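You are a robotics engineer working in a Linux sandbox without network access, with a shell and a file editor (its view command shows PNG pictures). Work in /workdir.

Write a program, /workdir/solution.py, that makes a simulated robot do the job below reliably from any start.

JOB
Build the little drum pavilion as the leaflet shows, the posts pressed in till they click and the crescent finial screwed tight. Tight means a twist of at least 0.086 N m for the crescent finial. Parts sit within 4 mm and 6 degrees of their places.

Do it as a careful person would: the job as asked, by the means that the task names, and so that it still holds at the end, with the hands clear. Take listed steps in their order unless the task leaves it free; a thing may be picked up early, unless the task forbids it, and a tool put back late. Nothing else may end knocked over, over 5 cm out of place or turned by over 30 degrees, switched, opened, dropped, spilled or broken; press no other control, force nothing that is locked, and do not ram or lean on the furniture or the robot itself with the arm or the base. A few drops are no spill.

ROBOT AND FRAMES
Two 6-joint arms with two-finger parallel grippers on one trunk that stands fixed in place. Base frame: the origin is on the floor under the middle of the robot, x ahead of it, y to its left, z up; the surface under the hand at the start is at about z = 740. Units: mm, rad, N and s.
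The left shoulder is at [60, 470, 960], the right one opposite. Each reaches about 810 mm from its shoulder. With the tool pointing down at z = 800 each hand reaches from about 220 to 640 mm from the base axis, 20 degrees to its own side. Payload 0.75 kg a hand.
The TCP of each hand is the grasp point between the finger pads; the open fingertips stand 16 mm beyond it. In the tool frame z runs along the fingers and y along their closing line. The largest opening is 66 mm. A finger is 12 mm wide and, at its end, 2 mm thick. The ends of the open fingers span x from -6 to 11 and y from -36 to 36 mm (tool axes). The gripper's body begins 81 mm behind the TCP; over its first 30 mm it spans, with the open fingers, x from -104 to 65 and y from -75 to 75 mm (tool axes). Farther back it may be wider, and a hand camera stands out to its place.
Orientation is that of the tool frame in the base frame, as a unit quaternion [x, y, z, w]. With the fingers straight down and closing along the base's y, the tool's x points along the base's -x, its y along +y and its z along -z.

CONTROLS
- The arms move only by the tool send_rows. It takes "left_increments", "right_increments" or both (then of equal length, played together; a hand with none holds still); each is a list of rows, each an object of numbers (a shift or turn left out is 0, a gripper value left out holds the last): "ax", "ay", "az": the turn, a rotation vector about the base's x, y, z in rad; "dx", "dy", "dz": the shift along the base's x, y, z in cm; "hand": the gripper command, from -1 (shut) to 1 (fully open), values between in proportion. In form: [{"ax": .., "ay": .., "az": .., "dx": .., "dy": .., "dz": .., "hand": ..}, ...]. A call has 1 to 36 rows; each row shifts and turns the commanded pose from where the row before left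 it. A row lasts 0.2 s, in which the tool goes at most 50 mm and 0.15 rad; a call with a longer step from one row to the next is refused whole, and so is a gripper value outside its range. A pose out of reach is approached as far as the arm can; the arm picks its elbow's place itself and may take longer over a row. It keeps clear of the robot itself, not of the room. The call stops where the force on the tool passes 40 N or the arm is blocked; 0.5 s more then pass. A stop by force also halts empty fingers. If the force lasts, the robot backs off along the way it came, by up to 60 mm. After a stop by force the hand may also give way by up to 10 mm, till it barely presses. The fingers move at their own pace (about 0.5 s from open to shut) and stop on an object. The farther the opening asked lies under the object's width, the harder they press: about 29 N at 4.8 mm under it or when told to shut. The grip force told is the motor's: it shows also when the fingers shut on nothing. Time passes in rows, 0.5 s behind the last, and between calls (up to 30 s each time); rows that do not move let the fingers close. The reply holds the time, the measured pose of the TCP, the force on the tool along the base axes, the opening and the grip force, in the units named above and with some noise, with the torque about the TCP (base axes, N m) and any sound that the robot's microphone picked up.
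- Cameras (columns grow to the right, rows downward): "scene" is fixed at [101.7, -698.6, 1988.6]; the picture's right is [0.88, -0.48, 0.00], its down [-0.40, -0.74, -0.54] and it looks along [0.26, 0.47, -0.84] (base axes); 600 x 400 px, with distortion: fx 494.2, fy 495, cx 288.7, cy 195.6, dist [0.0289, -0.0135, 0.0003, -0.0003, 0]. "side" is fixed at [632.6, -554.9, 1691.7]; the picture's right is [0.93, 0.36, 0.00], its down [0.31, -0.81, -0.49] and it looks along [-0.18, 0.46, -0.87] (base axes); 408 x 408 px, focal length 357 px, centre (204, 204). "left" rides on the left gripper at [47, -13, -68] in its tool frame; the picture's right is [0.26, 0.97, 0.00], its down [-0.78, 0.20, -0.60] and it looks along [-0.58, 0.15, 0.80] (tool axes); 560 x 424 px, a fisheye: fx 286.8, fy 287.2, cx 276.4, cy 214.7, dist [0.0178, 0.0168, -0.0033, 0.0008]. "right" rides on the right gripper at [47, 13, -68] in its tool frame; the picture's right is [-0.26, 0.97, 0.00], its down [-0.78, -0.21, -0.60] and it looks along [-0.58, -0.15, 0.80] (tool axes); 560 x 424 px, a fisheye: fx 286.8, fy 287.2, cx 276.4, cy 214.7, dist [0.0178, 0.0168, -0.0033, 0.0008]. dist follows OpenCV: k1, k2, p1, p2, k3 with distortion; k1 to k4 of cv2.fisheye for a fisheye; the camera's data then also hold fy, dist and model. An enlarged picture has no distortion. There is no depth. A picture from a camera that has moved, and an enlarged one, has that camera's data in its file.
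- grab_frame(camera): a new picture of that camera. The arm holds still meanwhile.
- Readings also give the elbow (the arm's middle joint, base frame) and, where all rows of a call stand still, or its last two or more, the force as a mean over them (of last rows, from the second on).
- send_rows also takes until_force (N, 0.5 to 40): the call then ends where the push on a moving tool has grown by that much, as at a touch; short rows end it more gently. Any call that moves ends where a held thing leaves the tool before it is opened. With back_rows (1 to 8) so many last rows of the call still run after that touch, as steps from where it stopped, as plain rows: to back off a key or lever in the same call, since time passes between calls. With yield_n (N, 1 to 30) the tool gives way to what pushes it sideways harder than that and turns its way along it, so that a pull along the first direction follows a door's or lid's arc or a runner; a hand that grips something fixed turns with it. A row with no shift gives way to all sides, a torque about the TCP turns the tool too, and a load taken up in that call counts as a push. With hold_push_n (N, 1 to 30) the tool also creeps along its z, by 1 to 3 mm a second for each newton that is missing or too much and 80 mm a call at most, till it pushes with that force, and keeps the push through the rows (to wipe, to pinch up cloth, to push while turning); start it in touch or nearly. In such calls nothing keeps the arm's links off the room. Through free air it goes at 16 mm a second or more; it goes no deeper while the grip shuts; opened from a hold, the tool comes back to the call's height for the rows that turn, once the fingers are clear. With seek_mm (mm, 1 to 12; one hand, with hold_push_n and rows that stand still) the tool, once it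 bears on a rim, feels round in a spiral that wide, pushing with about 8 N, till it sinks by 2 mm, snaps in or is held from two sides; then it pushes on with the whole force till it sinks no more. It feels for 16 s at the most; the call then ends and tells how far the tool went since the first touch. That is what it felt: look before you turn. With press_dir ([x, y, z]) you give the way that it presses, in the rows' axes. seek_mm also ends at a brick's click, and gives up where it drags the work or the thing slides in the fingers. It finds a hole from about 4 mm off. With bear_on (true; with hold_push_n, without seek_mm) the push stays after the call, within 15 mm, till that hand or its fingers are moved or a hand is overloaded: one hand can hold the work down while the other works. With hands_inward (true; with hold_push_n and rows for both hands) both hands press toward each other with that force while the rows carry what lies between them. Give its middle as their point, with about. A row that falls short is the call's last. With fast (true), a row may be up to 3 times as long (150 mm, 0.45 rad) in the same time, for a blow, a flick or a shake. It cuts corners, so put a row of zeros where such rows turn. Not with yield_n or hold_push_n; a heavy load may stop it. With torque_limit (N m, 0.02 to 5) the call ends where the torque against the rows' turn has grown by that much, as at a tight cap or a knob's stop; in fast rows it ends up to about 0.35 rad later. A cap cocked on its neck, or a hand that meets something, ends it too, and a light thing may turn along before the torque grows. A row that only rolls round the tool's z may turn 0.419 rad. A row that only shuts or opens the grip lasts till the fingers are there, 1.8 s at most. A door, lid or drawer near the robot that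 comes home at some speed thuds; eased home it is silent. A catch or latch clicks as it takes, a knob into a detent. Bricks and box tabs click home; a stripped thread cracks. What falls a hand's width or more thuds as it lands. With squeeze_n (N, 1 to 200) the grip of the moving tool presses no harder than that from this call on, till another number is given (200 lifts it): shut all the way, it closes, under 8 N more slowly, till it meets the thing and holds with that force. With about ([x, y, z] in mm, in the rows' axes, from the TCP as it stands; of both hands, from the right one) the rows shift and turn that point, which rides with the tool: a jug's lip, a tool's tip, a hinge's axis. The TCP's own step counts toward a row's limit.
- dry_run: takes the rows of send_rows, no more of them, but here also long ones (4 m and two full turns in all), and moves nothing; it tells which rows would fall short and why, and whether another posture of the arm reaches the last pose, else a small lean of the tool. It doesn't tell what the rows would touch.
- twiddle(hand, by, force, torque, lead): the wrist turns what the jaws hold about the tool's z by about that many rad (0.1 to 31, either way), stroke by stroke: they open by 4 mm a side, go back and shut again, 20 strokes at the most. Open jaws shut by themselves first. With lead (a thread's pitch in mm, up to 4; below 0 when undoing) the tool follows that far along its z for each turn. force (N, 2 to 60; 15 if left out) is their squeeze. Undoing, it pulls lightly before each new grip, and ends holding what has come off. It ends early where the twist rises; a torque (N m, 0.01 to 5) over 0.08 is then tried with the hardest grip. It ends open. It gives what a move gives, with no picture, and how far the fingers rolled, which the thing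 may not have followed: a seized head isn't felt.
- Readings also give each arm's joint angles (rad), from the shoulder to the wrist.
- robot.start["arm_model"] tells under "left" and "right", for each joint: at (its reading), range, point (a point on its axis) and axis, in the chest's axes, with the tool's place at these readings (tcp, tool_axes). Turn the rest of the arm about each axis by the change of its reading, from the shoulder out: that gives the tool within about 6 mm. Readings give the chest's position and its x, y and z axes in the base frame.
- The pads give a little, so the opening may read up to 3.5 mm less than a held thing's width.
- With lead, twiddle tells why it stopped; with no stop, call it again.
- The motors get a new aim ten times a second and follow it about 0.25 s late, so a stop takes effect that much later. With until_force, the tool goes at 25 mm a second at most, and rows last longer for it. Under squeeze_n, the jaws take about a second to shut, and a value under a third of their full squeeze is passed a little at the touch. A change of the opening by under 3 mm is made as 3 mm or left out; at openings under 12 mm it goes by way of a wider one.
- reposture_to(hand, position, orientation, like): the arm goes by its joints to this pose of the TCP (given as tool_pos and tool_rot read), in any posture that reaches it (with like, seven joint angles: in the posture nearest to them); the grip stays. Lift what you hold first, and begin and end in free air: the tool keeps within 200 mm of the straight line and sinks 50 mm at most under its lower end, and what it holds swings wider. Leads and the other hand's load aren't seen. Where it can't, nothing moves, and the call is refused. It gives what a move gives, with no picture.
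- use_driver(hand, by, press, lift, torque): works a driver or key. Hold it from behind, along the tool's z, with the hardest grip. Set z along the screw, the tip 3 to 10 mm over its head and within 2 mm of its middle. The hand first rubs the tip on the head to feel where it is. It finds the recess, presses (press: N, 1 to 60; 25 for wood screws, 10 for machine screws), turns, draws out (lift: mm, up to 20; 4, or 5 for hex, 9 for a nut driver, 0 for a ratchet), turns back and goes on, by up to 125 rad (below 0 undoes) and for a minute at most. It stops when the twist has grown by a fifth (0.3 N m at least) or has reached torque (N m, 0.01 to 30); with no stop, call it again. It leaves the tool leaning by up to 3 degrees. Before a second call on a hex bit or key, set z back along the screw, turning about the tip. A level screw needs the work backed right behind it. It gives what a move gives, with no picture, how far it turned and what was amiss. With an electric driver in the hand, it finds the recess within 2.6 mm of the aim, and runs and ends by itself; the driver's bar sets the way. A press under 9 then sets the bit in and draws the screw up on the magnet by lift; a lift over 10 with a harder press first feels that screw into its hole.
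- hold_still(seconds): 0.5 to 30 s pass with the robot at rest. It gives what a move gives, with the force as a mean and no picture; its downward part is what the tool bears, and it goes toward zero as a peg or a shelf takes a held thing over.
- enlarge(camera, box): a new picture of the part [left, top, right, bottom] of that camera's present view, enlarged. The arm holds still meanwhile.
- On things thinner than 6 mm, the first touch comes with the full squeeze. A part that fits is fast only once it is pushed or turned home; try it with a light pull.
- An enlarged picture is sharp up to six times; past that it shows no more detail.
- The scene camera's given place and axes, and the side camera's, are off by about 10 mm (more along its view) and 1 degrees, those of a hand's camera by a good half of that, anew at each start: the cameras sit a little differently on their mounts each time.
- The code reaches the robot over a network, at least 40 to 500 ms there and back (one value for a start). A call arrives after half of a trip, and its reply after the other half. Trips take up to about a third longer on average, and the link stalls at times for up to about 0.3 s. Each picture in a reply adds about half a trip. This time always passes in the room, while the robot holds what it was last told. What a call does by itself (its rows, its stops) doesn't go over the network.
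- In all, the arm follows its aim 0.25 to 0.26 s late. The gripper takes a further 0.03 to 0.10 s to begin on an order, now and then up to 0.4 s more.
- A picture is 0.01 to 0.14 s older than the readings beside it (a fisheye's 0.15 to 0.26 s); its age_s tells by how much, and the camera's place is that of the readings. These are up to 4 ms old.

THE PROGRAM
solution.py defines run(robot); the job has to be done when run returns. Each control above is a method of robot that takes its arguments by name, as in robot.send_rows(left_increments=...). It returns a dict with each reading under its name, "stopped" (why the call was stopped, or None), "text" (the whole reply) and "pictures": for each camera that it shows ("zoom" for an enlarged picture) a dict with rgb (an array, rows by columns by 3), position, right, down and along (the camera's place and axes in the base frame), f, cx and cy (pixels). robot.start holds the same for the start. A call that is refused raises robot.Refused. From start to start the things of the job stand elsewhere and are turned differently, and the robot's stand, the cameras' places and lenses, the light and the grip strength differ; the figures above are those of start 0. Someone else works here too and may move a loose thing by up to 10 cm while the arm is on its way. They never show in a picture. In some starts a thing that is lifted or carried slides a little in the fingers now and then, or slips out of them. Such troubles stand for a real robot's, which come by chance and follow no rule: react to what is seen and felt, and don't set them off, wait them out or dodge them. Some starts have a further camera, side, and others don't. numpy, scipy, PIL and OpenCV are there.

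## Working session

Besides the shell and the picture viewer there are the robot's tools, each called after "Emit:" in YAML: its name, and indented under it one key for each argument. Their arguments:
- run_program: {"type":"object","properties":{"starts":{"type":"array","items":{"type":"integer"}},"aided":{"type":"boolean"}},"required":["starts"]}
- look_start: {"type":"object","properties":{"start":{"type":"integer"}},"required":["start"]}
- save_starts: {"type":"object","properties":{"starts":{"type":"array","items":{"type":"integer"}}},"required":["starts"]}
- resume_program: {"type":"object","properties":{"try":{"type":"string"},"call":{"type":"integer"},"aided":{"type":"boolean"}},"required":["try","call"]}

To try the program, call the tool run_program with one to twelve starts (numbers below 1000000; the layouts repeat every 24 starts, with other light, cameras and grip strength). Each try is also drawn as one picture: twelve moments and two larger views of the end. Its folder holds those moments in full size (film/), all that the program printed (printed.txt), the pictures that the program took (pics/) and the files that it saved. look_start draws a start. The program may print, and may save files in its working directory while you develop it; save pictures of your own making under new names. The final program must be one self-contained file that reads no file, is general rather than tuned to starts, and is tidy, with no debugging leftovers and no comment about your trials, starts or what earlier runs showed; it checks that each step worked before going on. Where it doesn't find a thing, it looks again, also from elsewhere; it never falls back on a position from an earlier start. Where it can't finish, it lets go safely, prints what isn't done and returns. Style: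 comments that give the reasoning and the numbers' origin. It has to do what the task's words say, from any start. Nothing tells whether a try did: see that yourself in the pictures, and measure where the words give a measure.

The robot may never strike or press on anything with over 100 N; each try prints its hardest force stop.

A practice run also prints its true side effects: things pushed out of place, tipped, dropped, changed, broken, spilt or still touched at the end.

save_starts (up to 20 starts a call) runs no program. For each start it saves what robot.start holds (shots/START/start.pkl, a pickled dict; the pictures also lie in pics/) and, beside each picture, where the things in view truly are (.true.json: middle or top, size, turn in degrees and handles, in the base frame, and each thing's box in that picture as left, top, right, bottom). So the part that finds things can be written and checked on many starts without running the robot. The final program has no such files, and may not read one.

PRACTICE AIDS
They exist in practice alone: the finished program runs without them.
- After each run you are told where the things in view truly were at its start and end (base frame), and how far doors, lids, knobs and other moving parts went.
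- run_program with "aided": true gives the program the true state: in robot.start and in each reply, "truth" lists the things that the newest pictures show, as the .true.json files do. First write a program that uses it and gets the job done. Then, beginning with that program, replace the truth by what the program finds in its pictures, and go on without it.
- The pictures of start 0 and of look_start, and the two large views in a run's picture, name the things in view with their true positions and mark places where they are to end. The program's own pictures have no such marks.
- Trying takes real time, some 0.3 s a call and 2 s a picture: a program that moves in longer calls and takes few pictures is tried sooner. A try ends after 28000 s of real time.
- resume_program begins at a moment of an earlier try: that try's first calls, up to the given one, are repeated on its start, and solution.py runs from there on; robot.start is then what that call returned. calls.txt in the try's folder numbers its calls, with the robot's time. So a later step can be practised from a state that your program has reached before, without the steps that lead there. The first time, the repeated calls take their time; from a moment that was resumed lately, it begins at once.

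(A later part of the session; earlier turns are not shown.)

```bash
cd /workdir && cat src/a_geometry.py src/b_kinematics.py src/e_parts.py
```

```text
from contextlib import suppress
from functools import cached_property, lru_cache, partial
from itertools import groupby, product

import cv2
import numpy as np
from scipy.spatial import ConvexHull
from scipy.spatial.transform import Rotation

# ---------------------------------------------------------------------------
# Poses and solids (mm and rad; a pose is a 4 x 4 matrix)
# ---------------------------------------------------------------------------
DEG = np.pi / 180
UP = np.array([0.0, 0.0, 1.0])
inv, norm = np.linalg.inv, np.linalg.norm


def frame(turn=(0, 0, 0), shift=(0, 0, 0)):
    pose = np.eye(4)
    pose[:3, :3] = cv2.Rodrigues(np.array(turn, float))[0]
    pose[:3, 3] = shift
    return pose


def at(x=0.0, y=0.0, z=0.0, yaw=0.0):
    return frame((0, 0, yaw), (x, y, z))


def nudge(step):
    """The pose for six numbers: a rotation vector and a shift."""
    return frame(step[:3], step[3:])


def six(pose):
    return np.r_[Rotation.from_matrix(pose[:3, :3]).as_rotvec(), pose[:3, 3]]


def apply(pose, points):
    return np.asarray(points, float) @ pose[:3, :3].T + pose[:3, 3]


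def unit(v):
    return v / (norm(v, axis=-1, keepdims=True) + 1e-12)


def wrap(angle):
    return (angle + np.pi) % (2 * np.pi) - np.pi


def yaw_of(pose):
    return np.arctan2(pose[1, 0], pose[0, 0])


def lean_of(pose):
    return np.arccos(np.clip(pose[2, 2], -1, 1))


def between(a, b, share):
    """The pose that share of the straight way from a to b."""
    pose = frame(six(b @ inv(a))[:3] * share) @ a
    pose[:3, 3] = a[:3, 3] + share * (b[:3, 3] - a[:3, 3])
    return pose


def close(a, b, mm, degrees):
    step = six(inv(a) @ b)
    return norm(step[3:]) < mm and norm(step[:3]) < degrees * DEG


def spread(turn, shift):
    """A pose's covariance from standard deviations in degrees and mm."""
    return np.diag(np.r_[np.ones(3) * turn * DEG, np.ones(3) * shift] ** 2)


class Solid:
    """A convex body. Its tone tells how its outline differs from what lies behind it."""

    def __init__(self, points, tone=None):
        self.points, self.tone = np.array(points, float), tone
        hull = ConvexHull(self.points)
        self.planes = np.unique(hull.equations.round(5), axis=0)
        face, side = np.nonzero(hull.neighbors > np.arange(len(hull.neighbors))[:, None])
        normals = np.stack([hull.equations[face, :3], hull.equations[hull.neighbors[face, side], :3]], 1)
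        ends = np.stack([hull.simplices[face, (side + 1) % 3], hull.simplices[face, (side + 2) % 3]], 1)
        bent = norm(normals[:, 0] - normals[:, 1], axis=1) > 1e-4
        self.edges, self.normals = self.points[ends[bent]], normals[bent]
        self.middle = self.points.mean(0)
        self.radius = norm(self.points - self.middle, axis=1).max()

    def moved(self, pose):
        return Solid(apply(pose, self.points), self.tone)

    def outline(self, eye):
        """The edges between a face that the eye sees and one that it doesn't."""
        seen = np.einsum("ekj,ej->ek", self.normals, eye - self.edges[:, 0]) > 0
        return self.edges[seen[:, 0] != seen[:, 1]]

    def entry(self, eye, points, margin):
        """Where the rays from the eye enter the swollen body (1 is at the point; inf: they miss)."""
        rate = (points - eye) @ self.planes[:, :3].T + 1e-12
        cut = (margin - self.planes[:, 3] - self.planes[:, :3] @ eye) / rate
        first = np.where(rate < 0, cut, -np.inf).max(1)
        last = np.where(rate > 0, cut, np.inf).min(1)
        return np.where((first < last) & (last > 0), first, np.inf)


class Rim:
    """A closed line on a flat face, such as the mouth of a hole, seen only from the face's side."""

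    def __init__(self, points, tone, normal=UP):
        points = np.array(points, float)
        self.edges = np.stack([points, np.roll(points, 1, 0)], 1)
        self.middle, self.tone, self.normal = points.mean(0), tone, np.array(normal, float)
        swollen = points + 1.2 * unit(points - self.middle)
        self.patch = Solid(np.vstack([swollen, swollen - self.normal]), tone)

    def outline(self, eye):
        return self.edges if unit(eye - self.middle) @ self.normal > 0.12 else self.edges[:0]


class Shape:
    def __init__(self, solids, rims=()):
        self.solids, self.rims = list(solids), list(rims)
        self.points = np.vstack([solid.points for solid in self.solids])
        self.middle = (self.points.min(0) + self.points.max(0)) / 2
        self.radius = norm(self.points - self.middle, axis=1).max()
        self.coarseness = np.clip(self.radius / 15, 3, 8)  # how far off it may be and still be recognised

    def joined(self, other, pose):
        return Shape(self.solids + [solid.moved(pose) for solid in other.solids], self.rims)

    def gap(self, points):
        """About how far the nearest of the points lies outside (below 0: inside)."""
        points = np.atleast_2d(points)
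        columns = np.vstack([points.T, np.ones(len(points))])
        return min((solid.planes @ columns).max(0).min() for solid in self.solids)

    @cached_property
    def corners(self):
        return thinned(self.points)

    @cached_property
    def cloud(self):
        """Points along all edges."""
        edges = np.vstack([solid.edges for solid in self.solids])
        return thinned(np.vstack([self.points] + [np.linspace(a, b, int(norm(b - a) / 4) + 2) for a, b in edges]))


def thinned(points):
    return points[np.unique(np.floor(points / 4), axis=0, return_index=True)[1]]


def clearance(shape, pose, obstacles, enough=30.0):
    """The least distance to any (shape, pose). Convex bodies come closest at an edge or a corner."""
    back = inv(pose)
    for other, place in obstacles:
        local = back @ place
        if shape.gap(apply(local, other.middle)) - other.radius < enough:
            enough = min(enough, shape.gap(apply(local, other.cloud)), other.gap(apply(inv(local), shape.corners)))
    return enough


def rectangle(length, width, z, x=0.0, y=0.0):
    return [(x + a * length / 2, y + b * width / 2, z) for a, b in ((1, 1), (-1, 1), (-1, -1), (1, -1))]


def circle(radius, z, x=0.0, y=0.0, sides=24):
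    angles = np.arange(sides) * 2 * np.pi / sides
    return [(x + radius * np.cos(a), y + radius * np.sin(a), z) for a in angles]


def block(length, width, foot, top, x=0.0, y=0.0, tone=None):
    return Solid(rectangle(length, width, foot, x, y) + rectangle(length, width, top, x, y), tone)


def bevelled(length, width, foot, top, tone, bevel=0.6):
    """A block with its edges broken."""
    rings = [rectangle(length - 2 * a, width - 2 * b, z) for a, b, c in bevel * (1 - np.eye(3)) for z in (foot + c, top - c)]
    return Solid(np.vstack(rings), tone)


def turned(profile, tone=None):
    """A convex piece of lathe work from (radius, height) pairs."""
    return Solid([point for radius, z in profile for point in circle(radius, z)], tone)
# ---------------------------------------------------------------------------
# The arms' kinematics (lengths as in robot.start["arm_model"], less its locked third joint)
# ---------------------------------------------------------------------------
HANDS = ("left", "right")
SIDE = {"left": 1, "right": -1}
OTHER = {"left": "right", "right": "left"}
SHOULDER = {hand: np.array([60.0, 470.0 * SIDE[hand], 960.0]) for hand in HANDS}
CRANK, UPPER_ARM, FOREARM, WRIST = 59.55, 300.0, 300.0, 199.75
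# The joints' ranges less a margin. Near a straight elbow or wrist, they no longer follow the rows as meant.
JOINT_LOW = np.array([-2.95, -1.7, 0.45, -2.95, 0.2, -2.95])
JOINT_HIGH = np.array([2.95, 1.18, 3.0, 2.95, 2.1, 2.95])
# Where a hand's camera is meant to sit in the tool frame.
MOUNT = {"left": frame((-0.5442, -0.4184, 1.2642), (47.4, -12.6, -67.9)),
         "right": frame((-0.4479, -0.5824, 1.7600), (47.4, 12.6, -67.9))}


def links(hand, q):
    """The frames of the six joints, and last the tool's."""
    side = SIDE[hand]
    frames = [frame((0, 0, -side * q[0]), SHOULDER[hand])]
    for turn, shift in (((0, q[1], 0), (0, 0, 0)), ((0, q[2] - np.pi / 2, 0), (CRANK, 0, UPPER_ARM)),
                        ((-side * q[3], 0, 0), (FOREARM, 0, 0)), ((0, q[4], 0), (0, 0, 0)),
                        ((-side * q[5], 0, 0), (0, 0, 0)), ((0, np.pi / 2, 0), (WRIST, 0, 0))):
        frames.append(frames[-1] @ frame(turn, shift))
    return frames


def forward(hand, q):
    return links(hand, q)[-1]


def jacobian(hand, q):
    """The tool's turn (rows 0 to 2) and shift along the base's axes for each joint."""
    frames, side = links(hand, q), SIDE[hand]
    axes = np.array([sign * f[:3, k] for f, k, sign in zip(frames, (2, 1, 1, 0, 1, 0), (-side, 1, 1, -side, 1, -side))])
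    return np.vstack([axes.T, np.cross(axes, [frames[-1][:3, 3] - f[:3, 3] for f in frames[:6]]).T])


def inverse(hand, pose, near=None):
    """Joint angles for a tool pose, elbow up (None: too far). The wrist is bent down, or is the one closer to near."""
    side = SIDE[hand]
    wrist = pose[:3, 3] - WRIST * pose[:3, 2] - SHOULDER[hand]
    upper, crank, span = np.hypot(CRANK, UPPER_ARM), np.arctan2(CRANK, UPPER_ARM), norm(wrist)
    if not 30 < span < upper + FOREARM:
        return None
    heading = np.arctan2(wrist[1], wrist[0])
    raised = np.arccos((upper ** 2 + span ** 2 - FOREARM ** 2) / (2 * upper * span))
    shoulder = np.arccos(wrist[2] / span) - raised - crank
    elbow = np.pi - np.arccos((upper ** 2 + FOREARM ** 2 - span ** 2) / (2 * upper * FOREARM)) + crank
    forearm = frame((0, 0, heading)) @ frame((0, shoulder + elbow - np.pi / 2, 0))
    m = (inv(forearm) @ pose @ frame((0, -np.pi / 2, 0)))[:3, :3]
    q = np.array([-side * heading, shoulder, elbow, -side * np.arctan2(m[1, 0], -m[2, 0]),
                  np.arccos(np.clip(m[0, 0], -1, 1)), -side * np.arctan2(m[0, 1], m[0, 2])])
    if near is None:
        return q
    flipped = np.r_[q[:3], wrap(q[3] + np.pi), -q[4], wrap(q[5] + np.pi)]
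    return min((q, flipped), key=lambda option: abs(option[3] - near[3]))


def pointing(heading, tilt, point=(0, 0, 0)):
    """A tool pose with the fingers tilted from straight down toward the heading, closing across it."""
    return at(*point, heading) @ frame((0, np.pi - tilt, 0))
# ---------------------------------------------------------------------------
# The kit and the hand, as measured from close-up pictures
# ---------------------------------------------------------------------------
TABLE = 740.0
TRAY_TOP, BASE_TOP = TABLE + 8, TABLE + 26
PAD = np.array([3.6, 0.0, 16.0])  # the middle of a fingertip's edge, in the tool frame
WIDE_OPEN = 66.0
BOTH = (1, -1)


@lru_cache(None)
def finger_shape(opening):
    """The fingers taper and toe in, so that their very tips meet."""
    corners = [(-1.37, -0.1, 16), (8.59, -0.1, 16), (-1.37, 1.5, 16), (8.59, 1.69, 16),
               (-26.4, 6.9, -54), (22.5, 6.9, -54), (-26.4, 30, -54), (22.5, 32.8, -54)]
    return Shape(Solid([(x, s * (opening / 2 + y), z) for x, y, z in corners], "dark") for s in BOTH)


@lru_cache(None)
def hand_shape(hand, opening):
    carriages = [block(44, 30, -75, -54, y=s * (opening / 2 + 20), tone="dark") for s in BOTH]
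    body = [block(46, 150, -98, -73, tone="dark"), block(70, 72, -228, -98, x=-5, tone="dark"),
            block(76, 46, -140, -92, x=-68, tone="dark"), block(36, 32, -98, -58, 50, -14 * SIDE[hand], "dark")]
    return Shape(finger_shape(opening).solids + carriages + body)


FOREARM_SHAPE = Shape([block(FOREARM + 40, 64, -28, 28, x=-FOREARM / 2, tone="dark")])
FURNITURE = [(Shape([block(400, 1240, 780, 860)]), np.eye(4)),  # the plate that the arms stand on, with their margin
             (Shape([block(1000, 1800, TABLE - 40, TABLE, x=700)]), np.eye(4))]
UPRIGHT, LYING, ON_ITS_SIDE = np.eye(4), frame((0, np.pi / 2, 0)), frame((np.pi / 2, 0, 0))


class Kind:
    """A sort of part. Its frame has z up as it is built in.

    twins: in how many turns about z it looks the same (0: it is round).
    rests: the ways it can lie; wobble: by how many degrees it may lean then, as on a tray's edge.
    grips: points to pinch; headings: the ways the hand may face there; width: what the fingers close on.
    deep: how far the fingertips reach past the point; spare: how much wider they open, in all.
    depth: how far it sinks from the first touch to its seat.
    """

    def __init__(self, name, shape, twins, rests=(UPRIGHT,), wobble=2.0, grips=(), headings=(0,), width=0, deep=0,
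                 spare=0, depth=0):
        self.name, self.shape, self.twins, self.rests, self.wobble = name, shape, twins, rests, wobble
        self.grips, self.headings = grips, np.array(headings) * DEG
        self.width, self.deep, self.opening, self.depth = width, deep, min(round(width + spare), WIDE_OPEN), depth


# The base's frame is in the middle of its top; its front, with the plaque's slot, is toward -y.
BASE = Kind("base", Shape(
    [block(220, 144, -26, 0), block(226, 150, -26, -14)],
    [Rim(circle(5.15, 0, 75 * a, 36 * b), "dark") for a, b in product(BOTH, BOTH)]
    + [Rim(circle(3.77, 0, 98 * s, -60), "dark") for s in BOTH]
    + [Rim(rectangle(11.4, 57.5, 0, 23 * s), "dark") for s in BOTH]
    + [Rim(rectangle(81.7, 4.4, 0, 0, -59), "dark"), Rim(rectangle(219.8, 143.8, 0), "any")]),
    twins=1, wobble=0.05, grips=[(0, 0, -4)], headings=(90, 270), width=34.6, deep=4, spare=6)
CRADLE = Kind("cradle", Shape(
    [bevelled(10, 56, 0, 21.2, "dark")]
    + [bevelled(10, 8, -26, 39.1, "dark").moved(frame((s * np.pi / 4, 0, 0), (0, 0, 39.5))) for s in BOTH]),
    twins=2, grips=[(0, 0, 39.5)], headings=(90,), width=10, deep=4, spare=14, depth=14)
DRUM = Kind("drum", Shape(
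    [turned([(radius, s * z) for radius, z in ((26.9, 20.8), (26.3, 34.9)) for s in BOTH], "red").moved(LYING)]
    + [turned([(26.2, s * 35.2), (26.2, s * 44.9), (24.5, s * 46.4)], "any").moved(LYING) for s in BOTH]),
    twins=2, wobble=4, grips=[(0, 0, 0)], width=53, deep=9, spare=13, depth=3)
PLAQUE = Kind("plaque", Shape([block(80, 3, 0, 40, tone="green")]),
              twins=2, grips=[(x, 0, 34) for x in (0, -15, 15, -30, 30)], width=3, deep=5, spare=9,
              depth=14)
BEATER = Kind("beater", Shape(
    [turned([(3, 0), (3, 55)], "any"), turned([(4, 55), (7, 57.8), (7, 70.9), (3.9, 74)], "any")]),
    twins=0, grips=[(0, 0, 64.5)], width=14, deep=6, spare=14, depth=14)
POST = Kind("post", Shape(
    [turned([(4.5, 0), (4.5, 13)], "dark"), turned([(6.92, 13), (6.92, 125)], "dark"),
     turned([(3.5, 125), (3.5, 132.7), (1.8, 136)], "dark")]),
    twins=0, grips=[(0, 0, z) for z in (75, 90, 105)], width=14, deep=8, spare=16, depth=13)
TENON_GRIP, TENON_WIDTH = 133, 7  # where the pin on a post's top is pinched
BEAM = Kind("beam", Shape([bevelled(180, 16, 0, 13.3, "any")], [Rim(circle(4.4, 13.3, 75 * s), "dark") for s in BOTH]),
            twins=2, grips=[(0, 0, 7.5)], width=16, deep=3, spare=12, depth=11)
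ROOF = Kind("roof", Shape(
    [block(190, 104, 0, 7), Solid(rectangle(208, 123.6, 7) + rectangle(208, 123.6, 10) + rectangle(40, 38, 39.6), "green"),
     block(33.4, 33.4, 39.6, 56.6, tone="red"), turned([(2.4, 56.6), (2.4, 92)], "any")]),
    twins=2, grips=[(0, 0, 50)], headings=(0, 90), width=34, deep=5, spare=20, depth=7)
DOME = Kind("dome", Shape(
    [turned([(16.1, 0), (16.1, 5.9)], "gold"), turned([(9.9, 23.9), (6.9, 27)], "gold"),
     turned([(17.7, 5.9), (18.6, 7), (19.5, 11), (18.8, 15), (16.9, 18), (14.5, 21), (10, 24)], "gold")],
    [Rim(circle(3.25, 27), "dark")]),
    twins=0, wobble=12, grips=[(0, 0, 11.5)], width=36, deep=6, spare=17, depth=35.4)
CRESCENT = [[(radius * np.sin(share * end), 1.6 * s, z - radius * np.cos(share * end))
             for radius, z, end in ((11, 26, 139 * DEG), (8.8, 29.3, 124 * DEG)) for s in BOTH]
            for share in np.linspace(-1, 1, 11)]
FINIAL = Kind("finial", Shape(
    [Solid(circle(9, 0, sides=12) + circle(9, 12, sides=12) + circle(2, 16.5, sides=12), "gold")]
    + [Solid(a + b, "gold") for a, b in zip(CRESCENT, CRESCENT[1:])]),
    twins=2, grips=[(0, 0, 8)], headings=(15, 45, 135, 165), width=17.4, deep=3, spare=14,
    depth=4)
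SPUN_FINIAL = Shape([turned([(8.85, 0), (8.85, 12), (2, 16.5)], "gold"), turned([(4, 16.5), (11, 24), (10, 34)])])

# A tray's frame is in the middle of its top, with y away from the robot.
TRAY = Kind("tray", Shape([block(250, 310, -8, 0)], [Rim(rectangle(250, 310, 0), "pale")]), twins=2, wobble=0.05)
RACKS = Kind("tray with the racks", Shape(
    TRAY.shape.solids + [block(100, 20, 0, 12, 60, -100), block(204, 77, 0, 11, 1, 17.5), block(201, 32, 0, 16, -6.5, 115)],
    TRAY.shape.rims), twins=1, wobble=0.05)
RACKED = ([(PLAQUE, at(60, -100))] + [(CRADLE, at(x, 17.5)) for x in (-25, -85)]
          + [(BEATER, at(x, 17.5)) for x in (90, 40)] + [(POST, at(x, 115, 3)) for x in (75, 20, -35, -90)])
ROOF_PLACE = at(0, 0, 117.8)  # on the beams, in the base's frame
CHOCKS = at(-60, -96, 26.6)  # where the drum can't roll


class Thing:
    """One part or tray. Its pose is kept relative to its carrier: an arm, another thing, or None for the room."""

    def __init__(self, belief, kind, carrier=None, pose=np.eye(4)):
        self.belief, self.kind, self.shape, self.carrier = belief, kind, kind.shape, carrier
        self.where = belief.add(pose, spread((1.5, 1.5, 1), (1.5, 1.5, 0.3)))  # the play in a rack
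        self.lost, self.misses = carrier is None, 0

    def place(self):
        return (self.carrier.place() if self.carrier else Place()).then(self.where)

    @property
    def pose(self):
        return self.place().pose

    @property
    def known(self):
        return not self.lost and (not isinstance(self.carrier, Thing) or self.carrier.known)

    @property
    def corners(self):
        return apply(self.pose, self.shape.corners)

    def in_room(self, covariance, pose):
        """A covariance along the room's axes and about the thing's middle, put into its own frame."""
        change = adjoint(inv(pose) @ at(*apply(pose, self.kind.shape.middle)))
        return change @ covariance @ change.T

    def slack(self):
        """The covariance of what may happen to it unnoticed. Between the fingers it can only swivel and slide."""
        if self.carrier is None:
            wobble = self.kind.wobble / 2
            return self.in_room(spread((wobble, wobble, 3), (4, 4, min(wobble, 1))), self.pose)
        if isinstance(self.carrier, Thing):
            return spread(3, 2)
        pads = adjoint(inv(self.where.value) @ at(*PAD) @ at(z=-5))
        return pads @ spread((1.5, 4, 1.5), (3, 0.6, 3)) @ pads.T

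    def hang_on(self, carrier, twin=np.eye(4)):
        self.belief.rehang(self.where, carrier.place() if carrier else Place(), self.place().moved(twin))
        self.carrier = carrier

    def lose(self):
        self.hang_on(None)
        self.lost = True


class Seat:
    """Where a part belongs on its carrier.

    sights: points of the carrier that the cameras need to see while the part is lined up.
    aside: how far the part is pressed sideways at the end, so that it rests against a wall of its hole.
    """

    def __init__(self, kind, carrier, local, sights=None, aside=(0, 0, 0)):
        self.kind, self.carrier, self.local, self.aside, self.thing = kind, carrier, local, aside, None
        self.in_base = ROOF_PLACE @ local if carrier.kind is ROOF else local
        self.sights = sights or apply(local, circle(12, kind.depth + 2, sides=6) + [(0, 0, kind.depth + 20)])

    @property
    def pose(self):
        return self.carrier.pose @ self.local

    @property
    def points(self):
        return apply(self.carrier.pose, self.sights)


def leaflet(base, roof):
    """The seats in the leaflet's order."""
    lantern = circle(26, 42, sides=4) + [(0, 0, z) for z in (94, 98, 102)]
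    return ([Seat(CRADLE, base, at(23 * s, 0, -14)) for s in BOTH]
            + [Seat(DRUM, base, at(0, 0, 69.5)), Seat(PLAQUE, base, at(0, -59, -14), aside=(0, -2, 0))]
            + [Seat(BEATER, base, at(98 * s, -60, -14)) for s in BOTH]
            + [Seat(POST, base, at(75 * a, 36 * b, -13)) for a, b in product(BOTH, BOTH)]
            + [Seat(BEAM, base, at(0, 36 * s, 112), list(product((84, -84), [36 * s], (3, 125, 130)))) for s in BOTH]
            + [Seat(ROOF, base, ROOF_PLACE, list(product((92, -92), (46, -46), (3, 110)))),
               Seat(DOME, roof, at(0, 0, 56.6), lantern), Seat(FINIAL, roof, at(0, 0, 88), lantern)])
```

```bash
cd /workdir && cat src/c_vision.py src/d_belief.py
```

```text
# ---------------------------------------------------------------------------
# Pictures, and the fitting of a shape's outline to their edges
# ---------------------------------------------------------------------------
# A tone weighs the logarithms of red, green and blue so that a thing scores higher than its
# surroundings. Only differences across an edge are used: exposure and colour cast cancel.
# The second number is the least difference that counts as an edge; the wood's grain stays under it.
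TONES = {
    "dark": ((-0.5, -0.4, -0.1), 0.20),
    "green": ((-1.0, 1.0, 0.0), 0.14),
    "red": ((1.0, -1.2, 0.0), 0.16),
    "gold": ((0.6, 0.3, -1.0), 0.16),
    "pale": ((-0.5, 0.9, 0.1), 0.07),
    "any": (None, 0.07),
}
DIRECTIONS = 16
DICE = np.random.default_rng(0)


class Picture:
    def __init__(self, data, camera):
        self.camera, self.rgb = camera, np.ascontiguousarray(data["rgb"])
        self.size = np.array(self.rgb.shape[1::-1])
        self.focal = np.array([data["f"], data.get("fy", data["f"])], float)
        self.centre = np.array([data["cx"], data["cy"]], float) - 0.5  # told from the corner of the first pixel
        self.model, self.dist = data.get("model"), np.array(data.get("dist", np.zeros(5)), float)
        self.told = np.eye(4)
        axes = np.array([data["right"], data["down"], data["along"]]).T
        self.told[:3, :3], self.told[:3, 3] = Rotation.from_matrix(axes).as_matrix(), data["position"]
        # The 12 grey levels keep the grain of nearly black pixels out of the logarithm.
        self.log = np.log(cv2.GaussianBlur(np.float32(self.rgb), (0, 0), 0.8) + 12)
        self.light = cv2.GaussianBlur(255 * (np.float32(self.rgb) / 255) ** 2.2, (0, 0), 0.8)
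        self.tables = {}

    def project(self, points):
        """Pixels of points that are given in the camera's frame."""
        side, depth = points[..., :2], points[..., 2:]
        if self.model == "fisheye":
            radius = norm(side, axis=-1, keepdims=True) + 1e-9
            angle = np.minimum(np.arctan2(radius, depth), 1.6)
            flat = side / radius * angle * np.polyval(np.r_[self.dist[::-1], 1], angle ** 2)
        else:
            flat = side / np.maximum(depth, 1e-3)
            if self.model:  # the tangential terms stay under 0.2 px
                flat = flat * np.polyval([*self.dist[[4, 1, 0]], 1], np.minimum((flat ** 2).sum(-1, keepdims=True), 1))
        return self.centre + self.focal * flat

    def rays(self, pixels):
        """Unit rays in the camera's frame."""
        flat = (np.asarray(pixels, float) - self.centre) / self.focal
        seen = radius = norm(flat, axis=-1, keepdims=True) + 1e-9
        terms = np.r_[self.dist[::-1], 1] if self.model == "fisheye" else [*self.dist[[4, 1, 0]], 1]
        for _ in range(6):
            radius = seen / np.polyval(terms, radius ** 2)
        angle = radius if self.model == "fisheye" else np.arctan(radius)
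        return np.concatenate([flat / seen * np.sin(angle), np.cos(angle)], -1)

    def shows(self, pixels, border=4):
        inside = ((pixels > border) & (pixels < self.size - 1 - border)).all(-1)
        if self.model == "fisheye":  # the lens leaves the corners black
            inside &= norm((pixels - self.centre) / self.focal, axis=-1) < 1.1
        return inside

    def sample(self, image, pixels):
        pixels = pixels.astype(np.float32)
        return cv2.remap(image, pixels[..., 0], pixels[..., 1], cv2.INTER_LINEAR, borderMode=cv2.BORDER_REPLICATE)

    def distances(self, tone):
        """For each outward direction, every pixel's distance to the next edge of that tone."""
        if tone not in self.tables:
            weights, least = TONES[tone]
            # A step of height h, blurred as here, has a slope of about h / 3.2 a pixel; Sobel gives 8 times it.
            dx, dy = (cv2.Sobel(self.log, cv2.CV_32F, a, 1 - a) * (-0.4 / least) for a in (1, 0))
            if weights is None:
                best = np.argmax(dx ** 2 + dy ** 2, -1)[..., None]
                dx, dy = (np.take_along_axis(d, best, -1)[..., 0] for d in (dx, dy))
            else:
                dx, dy = dx @ np.float32(weights), dy @ np.float32(weights)
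            rows, cols = np.nonzero(cv2.Canny(np.int16(dx * 100), np.int16(dy * 100), 80, 130, L2gradient=True))
            angle = np.arctan2(dy[rows, cols], dx[rows, cols])
            tables = []
            for k in range(DIRECTIONS // (2 if weights is None else 1)):
                along = np.cos(angle - k * 2 * np.pi / DIRECTIONS)
                alike = (np.abs(along) if weights is None else along) > np.cos(24 * DEG)
                free = np.ones(dx.shape, np.uint8)
                free[rows[alike], cols[alike]] = 0
                tables.append(cv2.distanceTransform(free, cv2.DIST_L2, 3))
            self.tables[tone] = np.array(tables)
        return self.tables[tone]


class Outline:
    """Points on a shape's visible outline in one picture, for its pose in the camera's frame."""

    def __init__(self, picture, shape, pose, screens=(), count=260, border=4):
        eye = inv(pose)[:3, 3]
        pieces = [piece for piece in shape.solids + shape.rims if piece.tone]
        edges = [piece.outline(eye) for piece in pieces]
        owner = np.repeat(np.arange(len(pieces)), [len(e) for e in edges])
        edges = np.vstack(edges)
        along = edges[:, 1] - edges[:, 0]
        # About one point for each pixel at first; they are thinned out once the hidden ones are gone.
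        length = np.cumsum(norm(unit(edges[:, 1] - eye) - unit(edges[:, 0] - eye), axis=1)) * picture.focal[0]
        marks = np.arange(0, length[-1], max(1.5, length[-1] / 3000))
        index = np.searchsorted(length, marks)
        share = (length[index] - marks) / (np.diff(length, prepend=0)[index] + 1e-9)
        points, along, owner = edges[index, 1] - share[:, None] * along[index], along[index], owner[index]
        keep = np.nonzero(picture.shows(picture.project(apply(pose, points)), border))[0]
        keep = keep[::len(keep) // (2 * count) + 1]
        tones = np.array([piece.tone for piece in pieces])
        for solid in shape.solids:
            entry = solid.entry(eye, points[keep], -0.05)
            hidden = entry < 0.999
            if solid.tone:  # an outline before a piece of the same stuff hardly shows
                alike = np.array([isinstance(p, Solid) and p is not solid and p.tone == solid.tone for p in pieces])
                hidden |= alike[owner[keep]] & np.isfinite(solid.entry(eye, points[keep], 0.1))
            keep = keep[~hidden]
        unscreened = len(keep)
        for screen, place, margin in screens:
            local = inv(place) @ pose
            touching = 1 - max(0.001, 3 * margin / norm(eye))  # what it stands on doesn't hide its foot
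            for solid in screen.solids + [rim.patch for rim in screen.rims if rim.tone == "dark"]:
                entry = solid.entry(apply(local, eye), apply(local, points[keep]), margin)
                keep = keep[np.where(tones[owner[keep]] == solid.tone, np.isinf(entry), entry > touching)]
        self.exposed = len(keep) / max(unscreened, 1)
        keep = keep[::len(keep) // count + 1]
        self.points, owner = points[keep], owner[keep]
        self.tones = tones[owner]
        outward = unit(np.cross(along[keep], self.points - eye))
        middles = np.array([piece.middle for piece in pieces])[owner]
        outward *= np.sign(((self.points - middles) * outward).sum(1))[:, None]
        self.pixels = picture.project(apply(pose, self.points))
        tangent = unit(picture.project(apply(pose, self.points + 0.05 * unit(along[keep]))) - self.pixels)
        self.normals = tangent[:, ::-1] * (1, -1)
        beyond = picture.project(apply(pose, self.points + 0.05 * outward)) - self.pixels
        self.normals *= np.sign((self.normals * beyond).sum(1))[:, None]
        self.scale = picture.focal[0] / norm(self.points - eye, axis=1)  # pixels for each mm
        self.picture, self.pose = picture, pose

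    def slopes(self):
        """How the pixels move with a nudge of the pose: points x 2 x 6."""
        steps = np.diag([1e-4] * 3 + [1e-2] * 3)
        moved = [self.picture.project(apply(self.pose @ nudge(step), self.points)) for step in steps]
        return np.stack([(pixels - self.pixels) / step.sum() for pixels, step in zip(moved, steps)], -1)

    def misses(self, pixels):
        """Distances to the next fitting edge, for many trial outlines at once."""
        width, height = self.picture.size
        cols, rows = np.rint(pixels[..., 0]).astype(int), np.rint(pixels[..., 1]).astype(int)
        spots = rows.clip(0, height - 1) * width + cols.clip(0, width - 1)
        heading = np.rint(np.arctan2(self.normals[:, 1], self.normals[:, 0]) * DIRECTIONS / (2 * np.pi)).astype(int)
        result = np.empty(spots.shape, np.float32)
        for tone in set(self.tones):
            tables, mine = self.picture.distances(tone), self.tones == tone
            result[..., mine] = tables.ravel()[spots[..., mine] + heading[mine] % len(tables) * width * height]
        return result

    def offsets(self, reach):
        """How far outward of each point the best edge lies, finer than a pixel (nan: there is none)."""
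        steps = np.arange(-reach - 3, reach + 4)
        line = self.pixels[:, None] + steps[:, None] * self.normals[:, None]
        beside = (self.normals[:, ::-1] * (1, -1))[:, None]
        log, light = (sum(self.picture.sample(image, line + k * beside) for k in (-1, 0, 1)) / 3
                      for image in (self.picture.log, self.picture.light))
        drop = log[:, :-4] - log[:, 4:]
        strength = np.empty(drop.shape[:2])
        for tone in set(self.tones):
            (weights, least), mine = TONES[tone], self.tones == tone
            strength[mine] = (np.abs(drop[mine]).max(-1) if weights is None else drop[mine] @ weights) / least
        # A lens blurs light, not grey levels: placed by the latter, an edge would lie 0.3 px to the dark side.
        slope = norm(light[:, 1:-3] - light[:, 3:-1], axis=-1)
        before, here, after = slope[:, :-2], slope[:, 1:-1], slope[:, 2:]
        peak = (here >= before) & (here > after) & (strength[:, 1:-1] > 0.8)
        place = steps[3:-3] + 0.5 * (after - before) / np.maximum(2 * here - before - after, 1e-6)
        merit = np.where(peak, np.minimum(strength[:, 1:-1], 4) / (1 + (2 * steps[3:-3] / reach) ** 2), 0)
        best = merit.argmax(1)
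        each = np.arange(len(best))
        return np.where(merit[each, best] > 0, place[each, best], np.nan)


def search(outline, covariance):
    """The nudge, within the covariance, that lays the outline on most edges: a shrinking random search."""
    slopes = outline.slopes() @ np.linalg.cholesky(covariance + 1e-12 * np.eye(6))
    _, sizes, axes = np.linalg.svd(slopes.reshape(-1, 6), full_matrices=False)
    sizes = sizes / np.sqrt(len(slopes))  # pixels for one standard deviation along each axis
    if sizes[0] < 1.2:
        return np.zeros(6)
    slopes = (slopes @ axes.T).reshape(-1, 6).astype(np.float32)
    trials = DICE.normal(size=(2500, 6)) * np.where(sizes > sizes[0] / 4, 1.25, 0.6)
    reach = max(sizes[0] / 2, 3)
    shares = (outline.tones[:, None] == outline.tones).sum(1) ** -0.5  # a small mark, such as a hole, tells much
    shares /= shares.sum()
    while True:
        pixels = outline.pixels.astype(np.float32) + (np.float32(trials) @ slopes.T).reshape(len(trials), -1, 2)
        cost = np.minimum(outline.misses(pixels) / reach, 1) @ shares + 0.005 * (trials ** 2).sum(1)
        best = trials[np.argsort(cost)[:40]]
        if reach < 2.5:
            return np.linalg.cholesky(covariance + 1e-12 * np.eye(6)) @ axes.T @ best[0]
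        reach *= 0.7
        scatter = np.minimum(0.4 * reach / (sizes + 1e-9), 0.6) * DICE.uniform(0.3, 1.3, (600, 1))
        trials = np.vstack([best, best[(40 * DICE.random(600) ** 2).astype(int)] + DICE.normal(size=(600, 6)) * scatter])


def scan(picture, eye, shape, rest, turn, middle, reach):
    """Slides a resting shape over the table around middle, and turns it. Gives (cost, pose) where edges fit it."""
    step, tile = shape.coarseness, 100  # within a tile the shape looks much the same
    side = np.arange(step / 2, tile, step) - tile / 2
    shifts = np.array([(x, y, 0) for x in side for y in side], np.float32)
    count = int(np.ceil(2 * reach / tile))
    tiles, found = (np.arange(count) - (count - 1) / 2) * tile, []
    for x, y, yaw in product(middle[0] + tiles, middle[1] + tiles, np.arange(0, turn + 1e-6, 2 * step / shape.radius)):
        pose = at(x, y, 0, yaw) @ rest
        outline = Outline(picture, shape, inv(eye) @ pose, count=70, border=-200)
        if len(outline.points) < 15:
            continue
        pixels = picture.project(np.float32(apply(outline.pose, outline.points) + (shifts @ eye[:3, :3])[:, None]))
        misses = np.minimum(outline.misses(pixels) / (2 * step * outline.scale), 1)
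        costs = np.where(picture.shows(pixels), misses, 0.8).mean(1)
        for _ in range(2):  # two of a kind may lie side by side
            best = costs.argmin()
            found.append((costs[best], at(*shifts[best]) @ pose))
            costs[norm(shifts - shifts[best], axis=1) < 4 * step] = 1
    return found


class Fit:
    """A shape's pose in a camera's frame, fitted from a guess and the guess's covariance.

    support is the share of the outline that lies on edges; weakest, the share of its worst tone that lies near any.
    weight and pull tell what the picture alone says of a nudge d of the fitted pose: it costs d.weight.d / 2 - pull.d.
    """

    def __init__(self, picture, shape, guess, covariance, screens=()):
        self.pose, self.count, self.support, self.weakest, self.surprise = guess, 0, 0.0, 0.0, 0.0
        self.outline = Outline(picture, shape, guess, screens, count=150)
        if len(self.outline.points) < 15:
            return
        self.pose = guess @ nudge(search(self.outline, covariance))
        prior = inv(covariance + 1e-12 * np.eye(6))
        for reach in (8, 5, 3, 2):
            self.outline = outline = Outline(picture, shape, self.pose, screens)
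            offsets = outline.offsets(reach) if len(outline.points) else np.zeros(0)
            found = np.isfinite(offsets)
            if found.sum() < 12:
                return
            slopes = np.einsum("ni,nij->nj", outline.normals, outline.slopes())[found]
            # An edge is good to half a pixel and the shapes to 0.12 mm; neighbours err alike,
            # so a whole outline counts as about 30 separate measurements.
            error = np.hypot(0.5, 0.12 * outline.scale[found])
            offsets, step, moved = offsets[found], np.zeros(6), six(inv(guess) @ self.pose)
            for slack in (reach, reach / 2, 1, 1):
                rest = offsets - slopes @ step
                trust = min(1, 30 / len(found)) / error ** 2 / (1 + (rest / (1.5 * slack * error)) ** 2) ** 2
                self.weight = (slopes.T * trust) @ slopes
                step = np.linalg.solve(self.weight + prior, (slopes.T * trust) @ offsets - prior @ moved)
            rest = offsets - slopes @ step
            self.pose, self.pull = self.pose @ nudge(step), (slopes.T * trust) @ rest
        found[found] = np.abs(rest) < 2.2 * error
        self.count, self.support = found.sum(), found.mean()
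        near = np.isfinite(outline.offsets(4))
        groups = [near[outline.tones == tone] for tone in set(outline.tones)]
        self.weakest = min(group.mean() for group in groups + [near] if len(group) >= 12)
        moved = six(inv(guess) @ self.pose)
        self.surprise = np.sqrt(moved @ prior @ moved)
# ---------------------------------------------------------------------------
# One Kalman filter for all that is uncertain: the arms' errors, the cameras' mounts, the parts' poses
# ---------------------------------------------------------------------------
def adjoint(pose):
    """Takes a nudge in the pose's own frame to the frame that the pose is given in."""
    turn = pose[:3, :3]
    return np.block([[turn, np.zeros((3, 3))], [np.cross(np.eye(3), pose[:3, 3]) @ turn, turn]])


class Unknown:
    """A pose, or six joint angles, with six rows in the filter's covariance."""

    def __init__(self, value, rows):
        self.value, self.rows = value, rows

    def shift(self, step):
        self.value = self.value + step if self.value.ndim == 1 else self.value @ nudge(step)


class Place:
    """A pose in the room, and how it moves with each unknown that it hangs on."""

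    def __init__(self, pose=np.eye(4), slopes=()):
        self.pose, self.slopes = pose, tuple(slopes)

    def then(self, unknown):
        pose = self.pose @ unknown.value
        return Place(pose, self.slopes + ((unknown, adjoint(pose)),))

    def moved(self, pose):
        return Place(self.pose @ pose, self.slopes)


class Belief:
    def __init__(self):
        self.unknowns, self.covariance = [], np.zeros((0, 0))

    def add(self, value, covariance):
        size = len(self.covariance)
        self.unknowns.append(Unknown(value, slice(size, size + 6)))
        self.covariance = np.pad(self.covariance, (0, 6))
        self.loosen(self.unknowns[-1], covariance)
        return self.unknowns[-1]

    def loosen(self, unknown, covariance):
        self.covariance[unknown.rows, unknown.rows] += covariance

    def reset(self, unknown, value, covariance):
        unknown.value = value
        self.covariance[unknown.rows] = self.covariance[:, unknown.rows] = 0
        self.loosen(unknown, covariance)

    def relation(self, a, b):
        """Place b's pose in place a, and the nudge of it that each number in the filter makes."""
        slopes = np.zeros((6, len(self.covariance)))
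        for place, sign in ((a, -1), (b, 1)):
            for unknown, slope in place.slopes:
                slopes[:, unknown.rows] += sign * slope
        return inv(a.pose) @ b.pose, adjoint(inv(b.pose)) @ slopes

    def expect(self, a, b):
        pose, slopes = self.relation(a, b)
        return pose, slopes @ self.covariance @ slopes.T

    def rehang(self, unknown, carrier, place):
        """From now on the unknown stands for the place's pose in the carrier."""
        change = np.eye(len(self.covariance))
        unknown.value, change[unknown.rows] = self.relation(carrier, place)
        self.covariance = change @ self.covariance @ change.T

    def learn(self, a, b, pose, weight, pull=np.zeros(6)):
        """Takes in that place b() was measured at this pose in place a(); weight and pull as in Fit."""
        total = np.zeros(len(self.covariance))
        for _ in range(3):  # at first the errors are degrees, too large for one linear step
            now, slopes = self.relation(a(), b())
            shared = self.covariance @ slopes.T
            gain = shared @ inv(np.eye(6) + weight @ slopes @ shared)
            step = gain @ (pull - weight @ (six(inv(pose) @ now) - slopes @ total)) - total
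            total += step
            for unknown in self.unknowns:
                unknown.shift(step[unknown.rows])
        self.covariance -= gain @ weight @ shared.T
        self.covariance = (self.covariance + self.covariance.T) / 2
```

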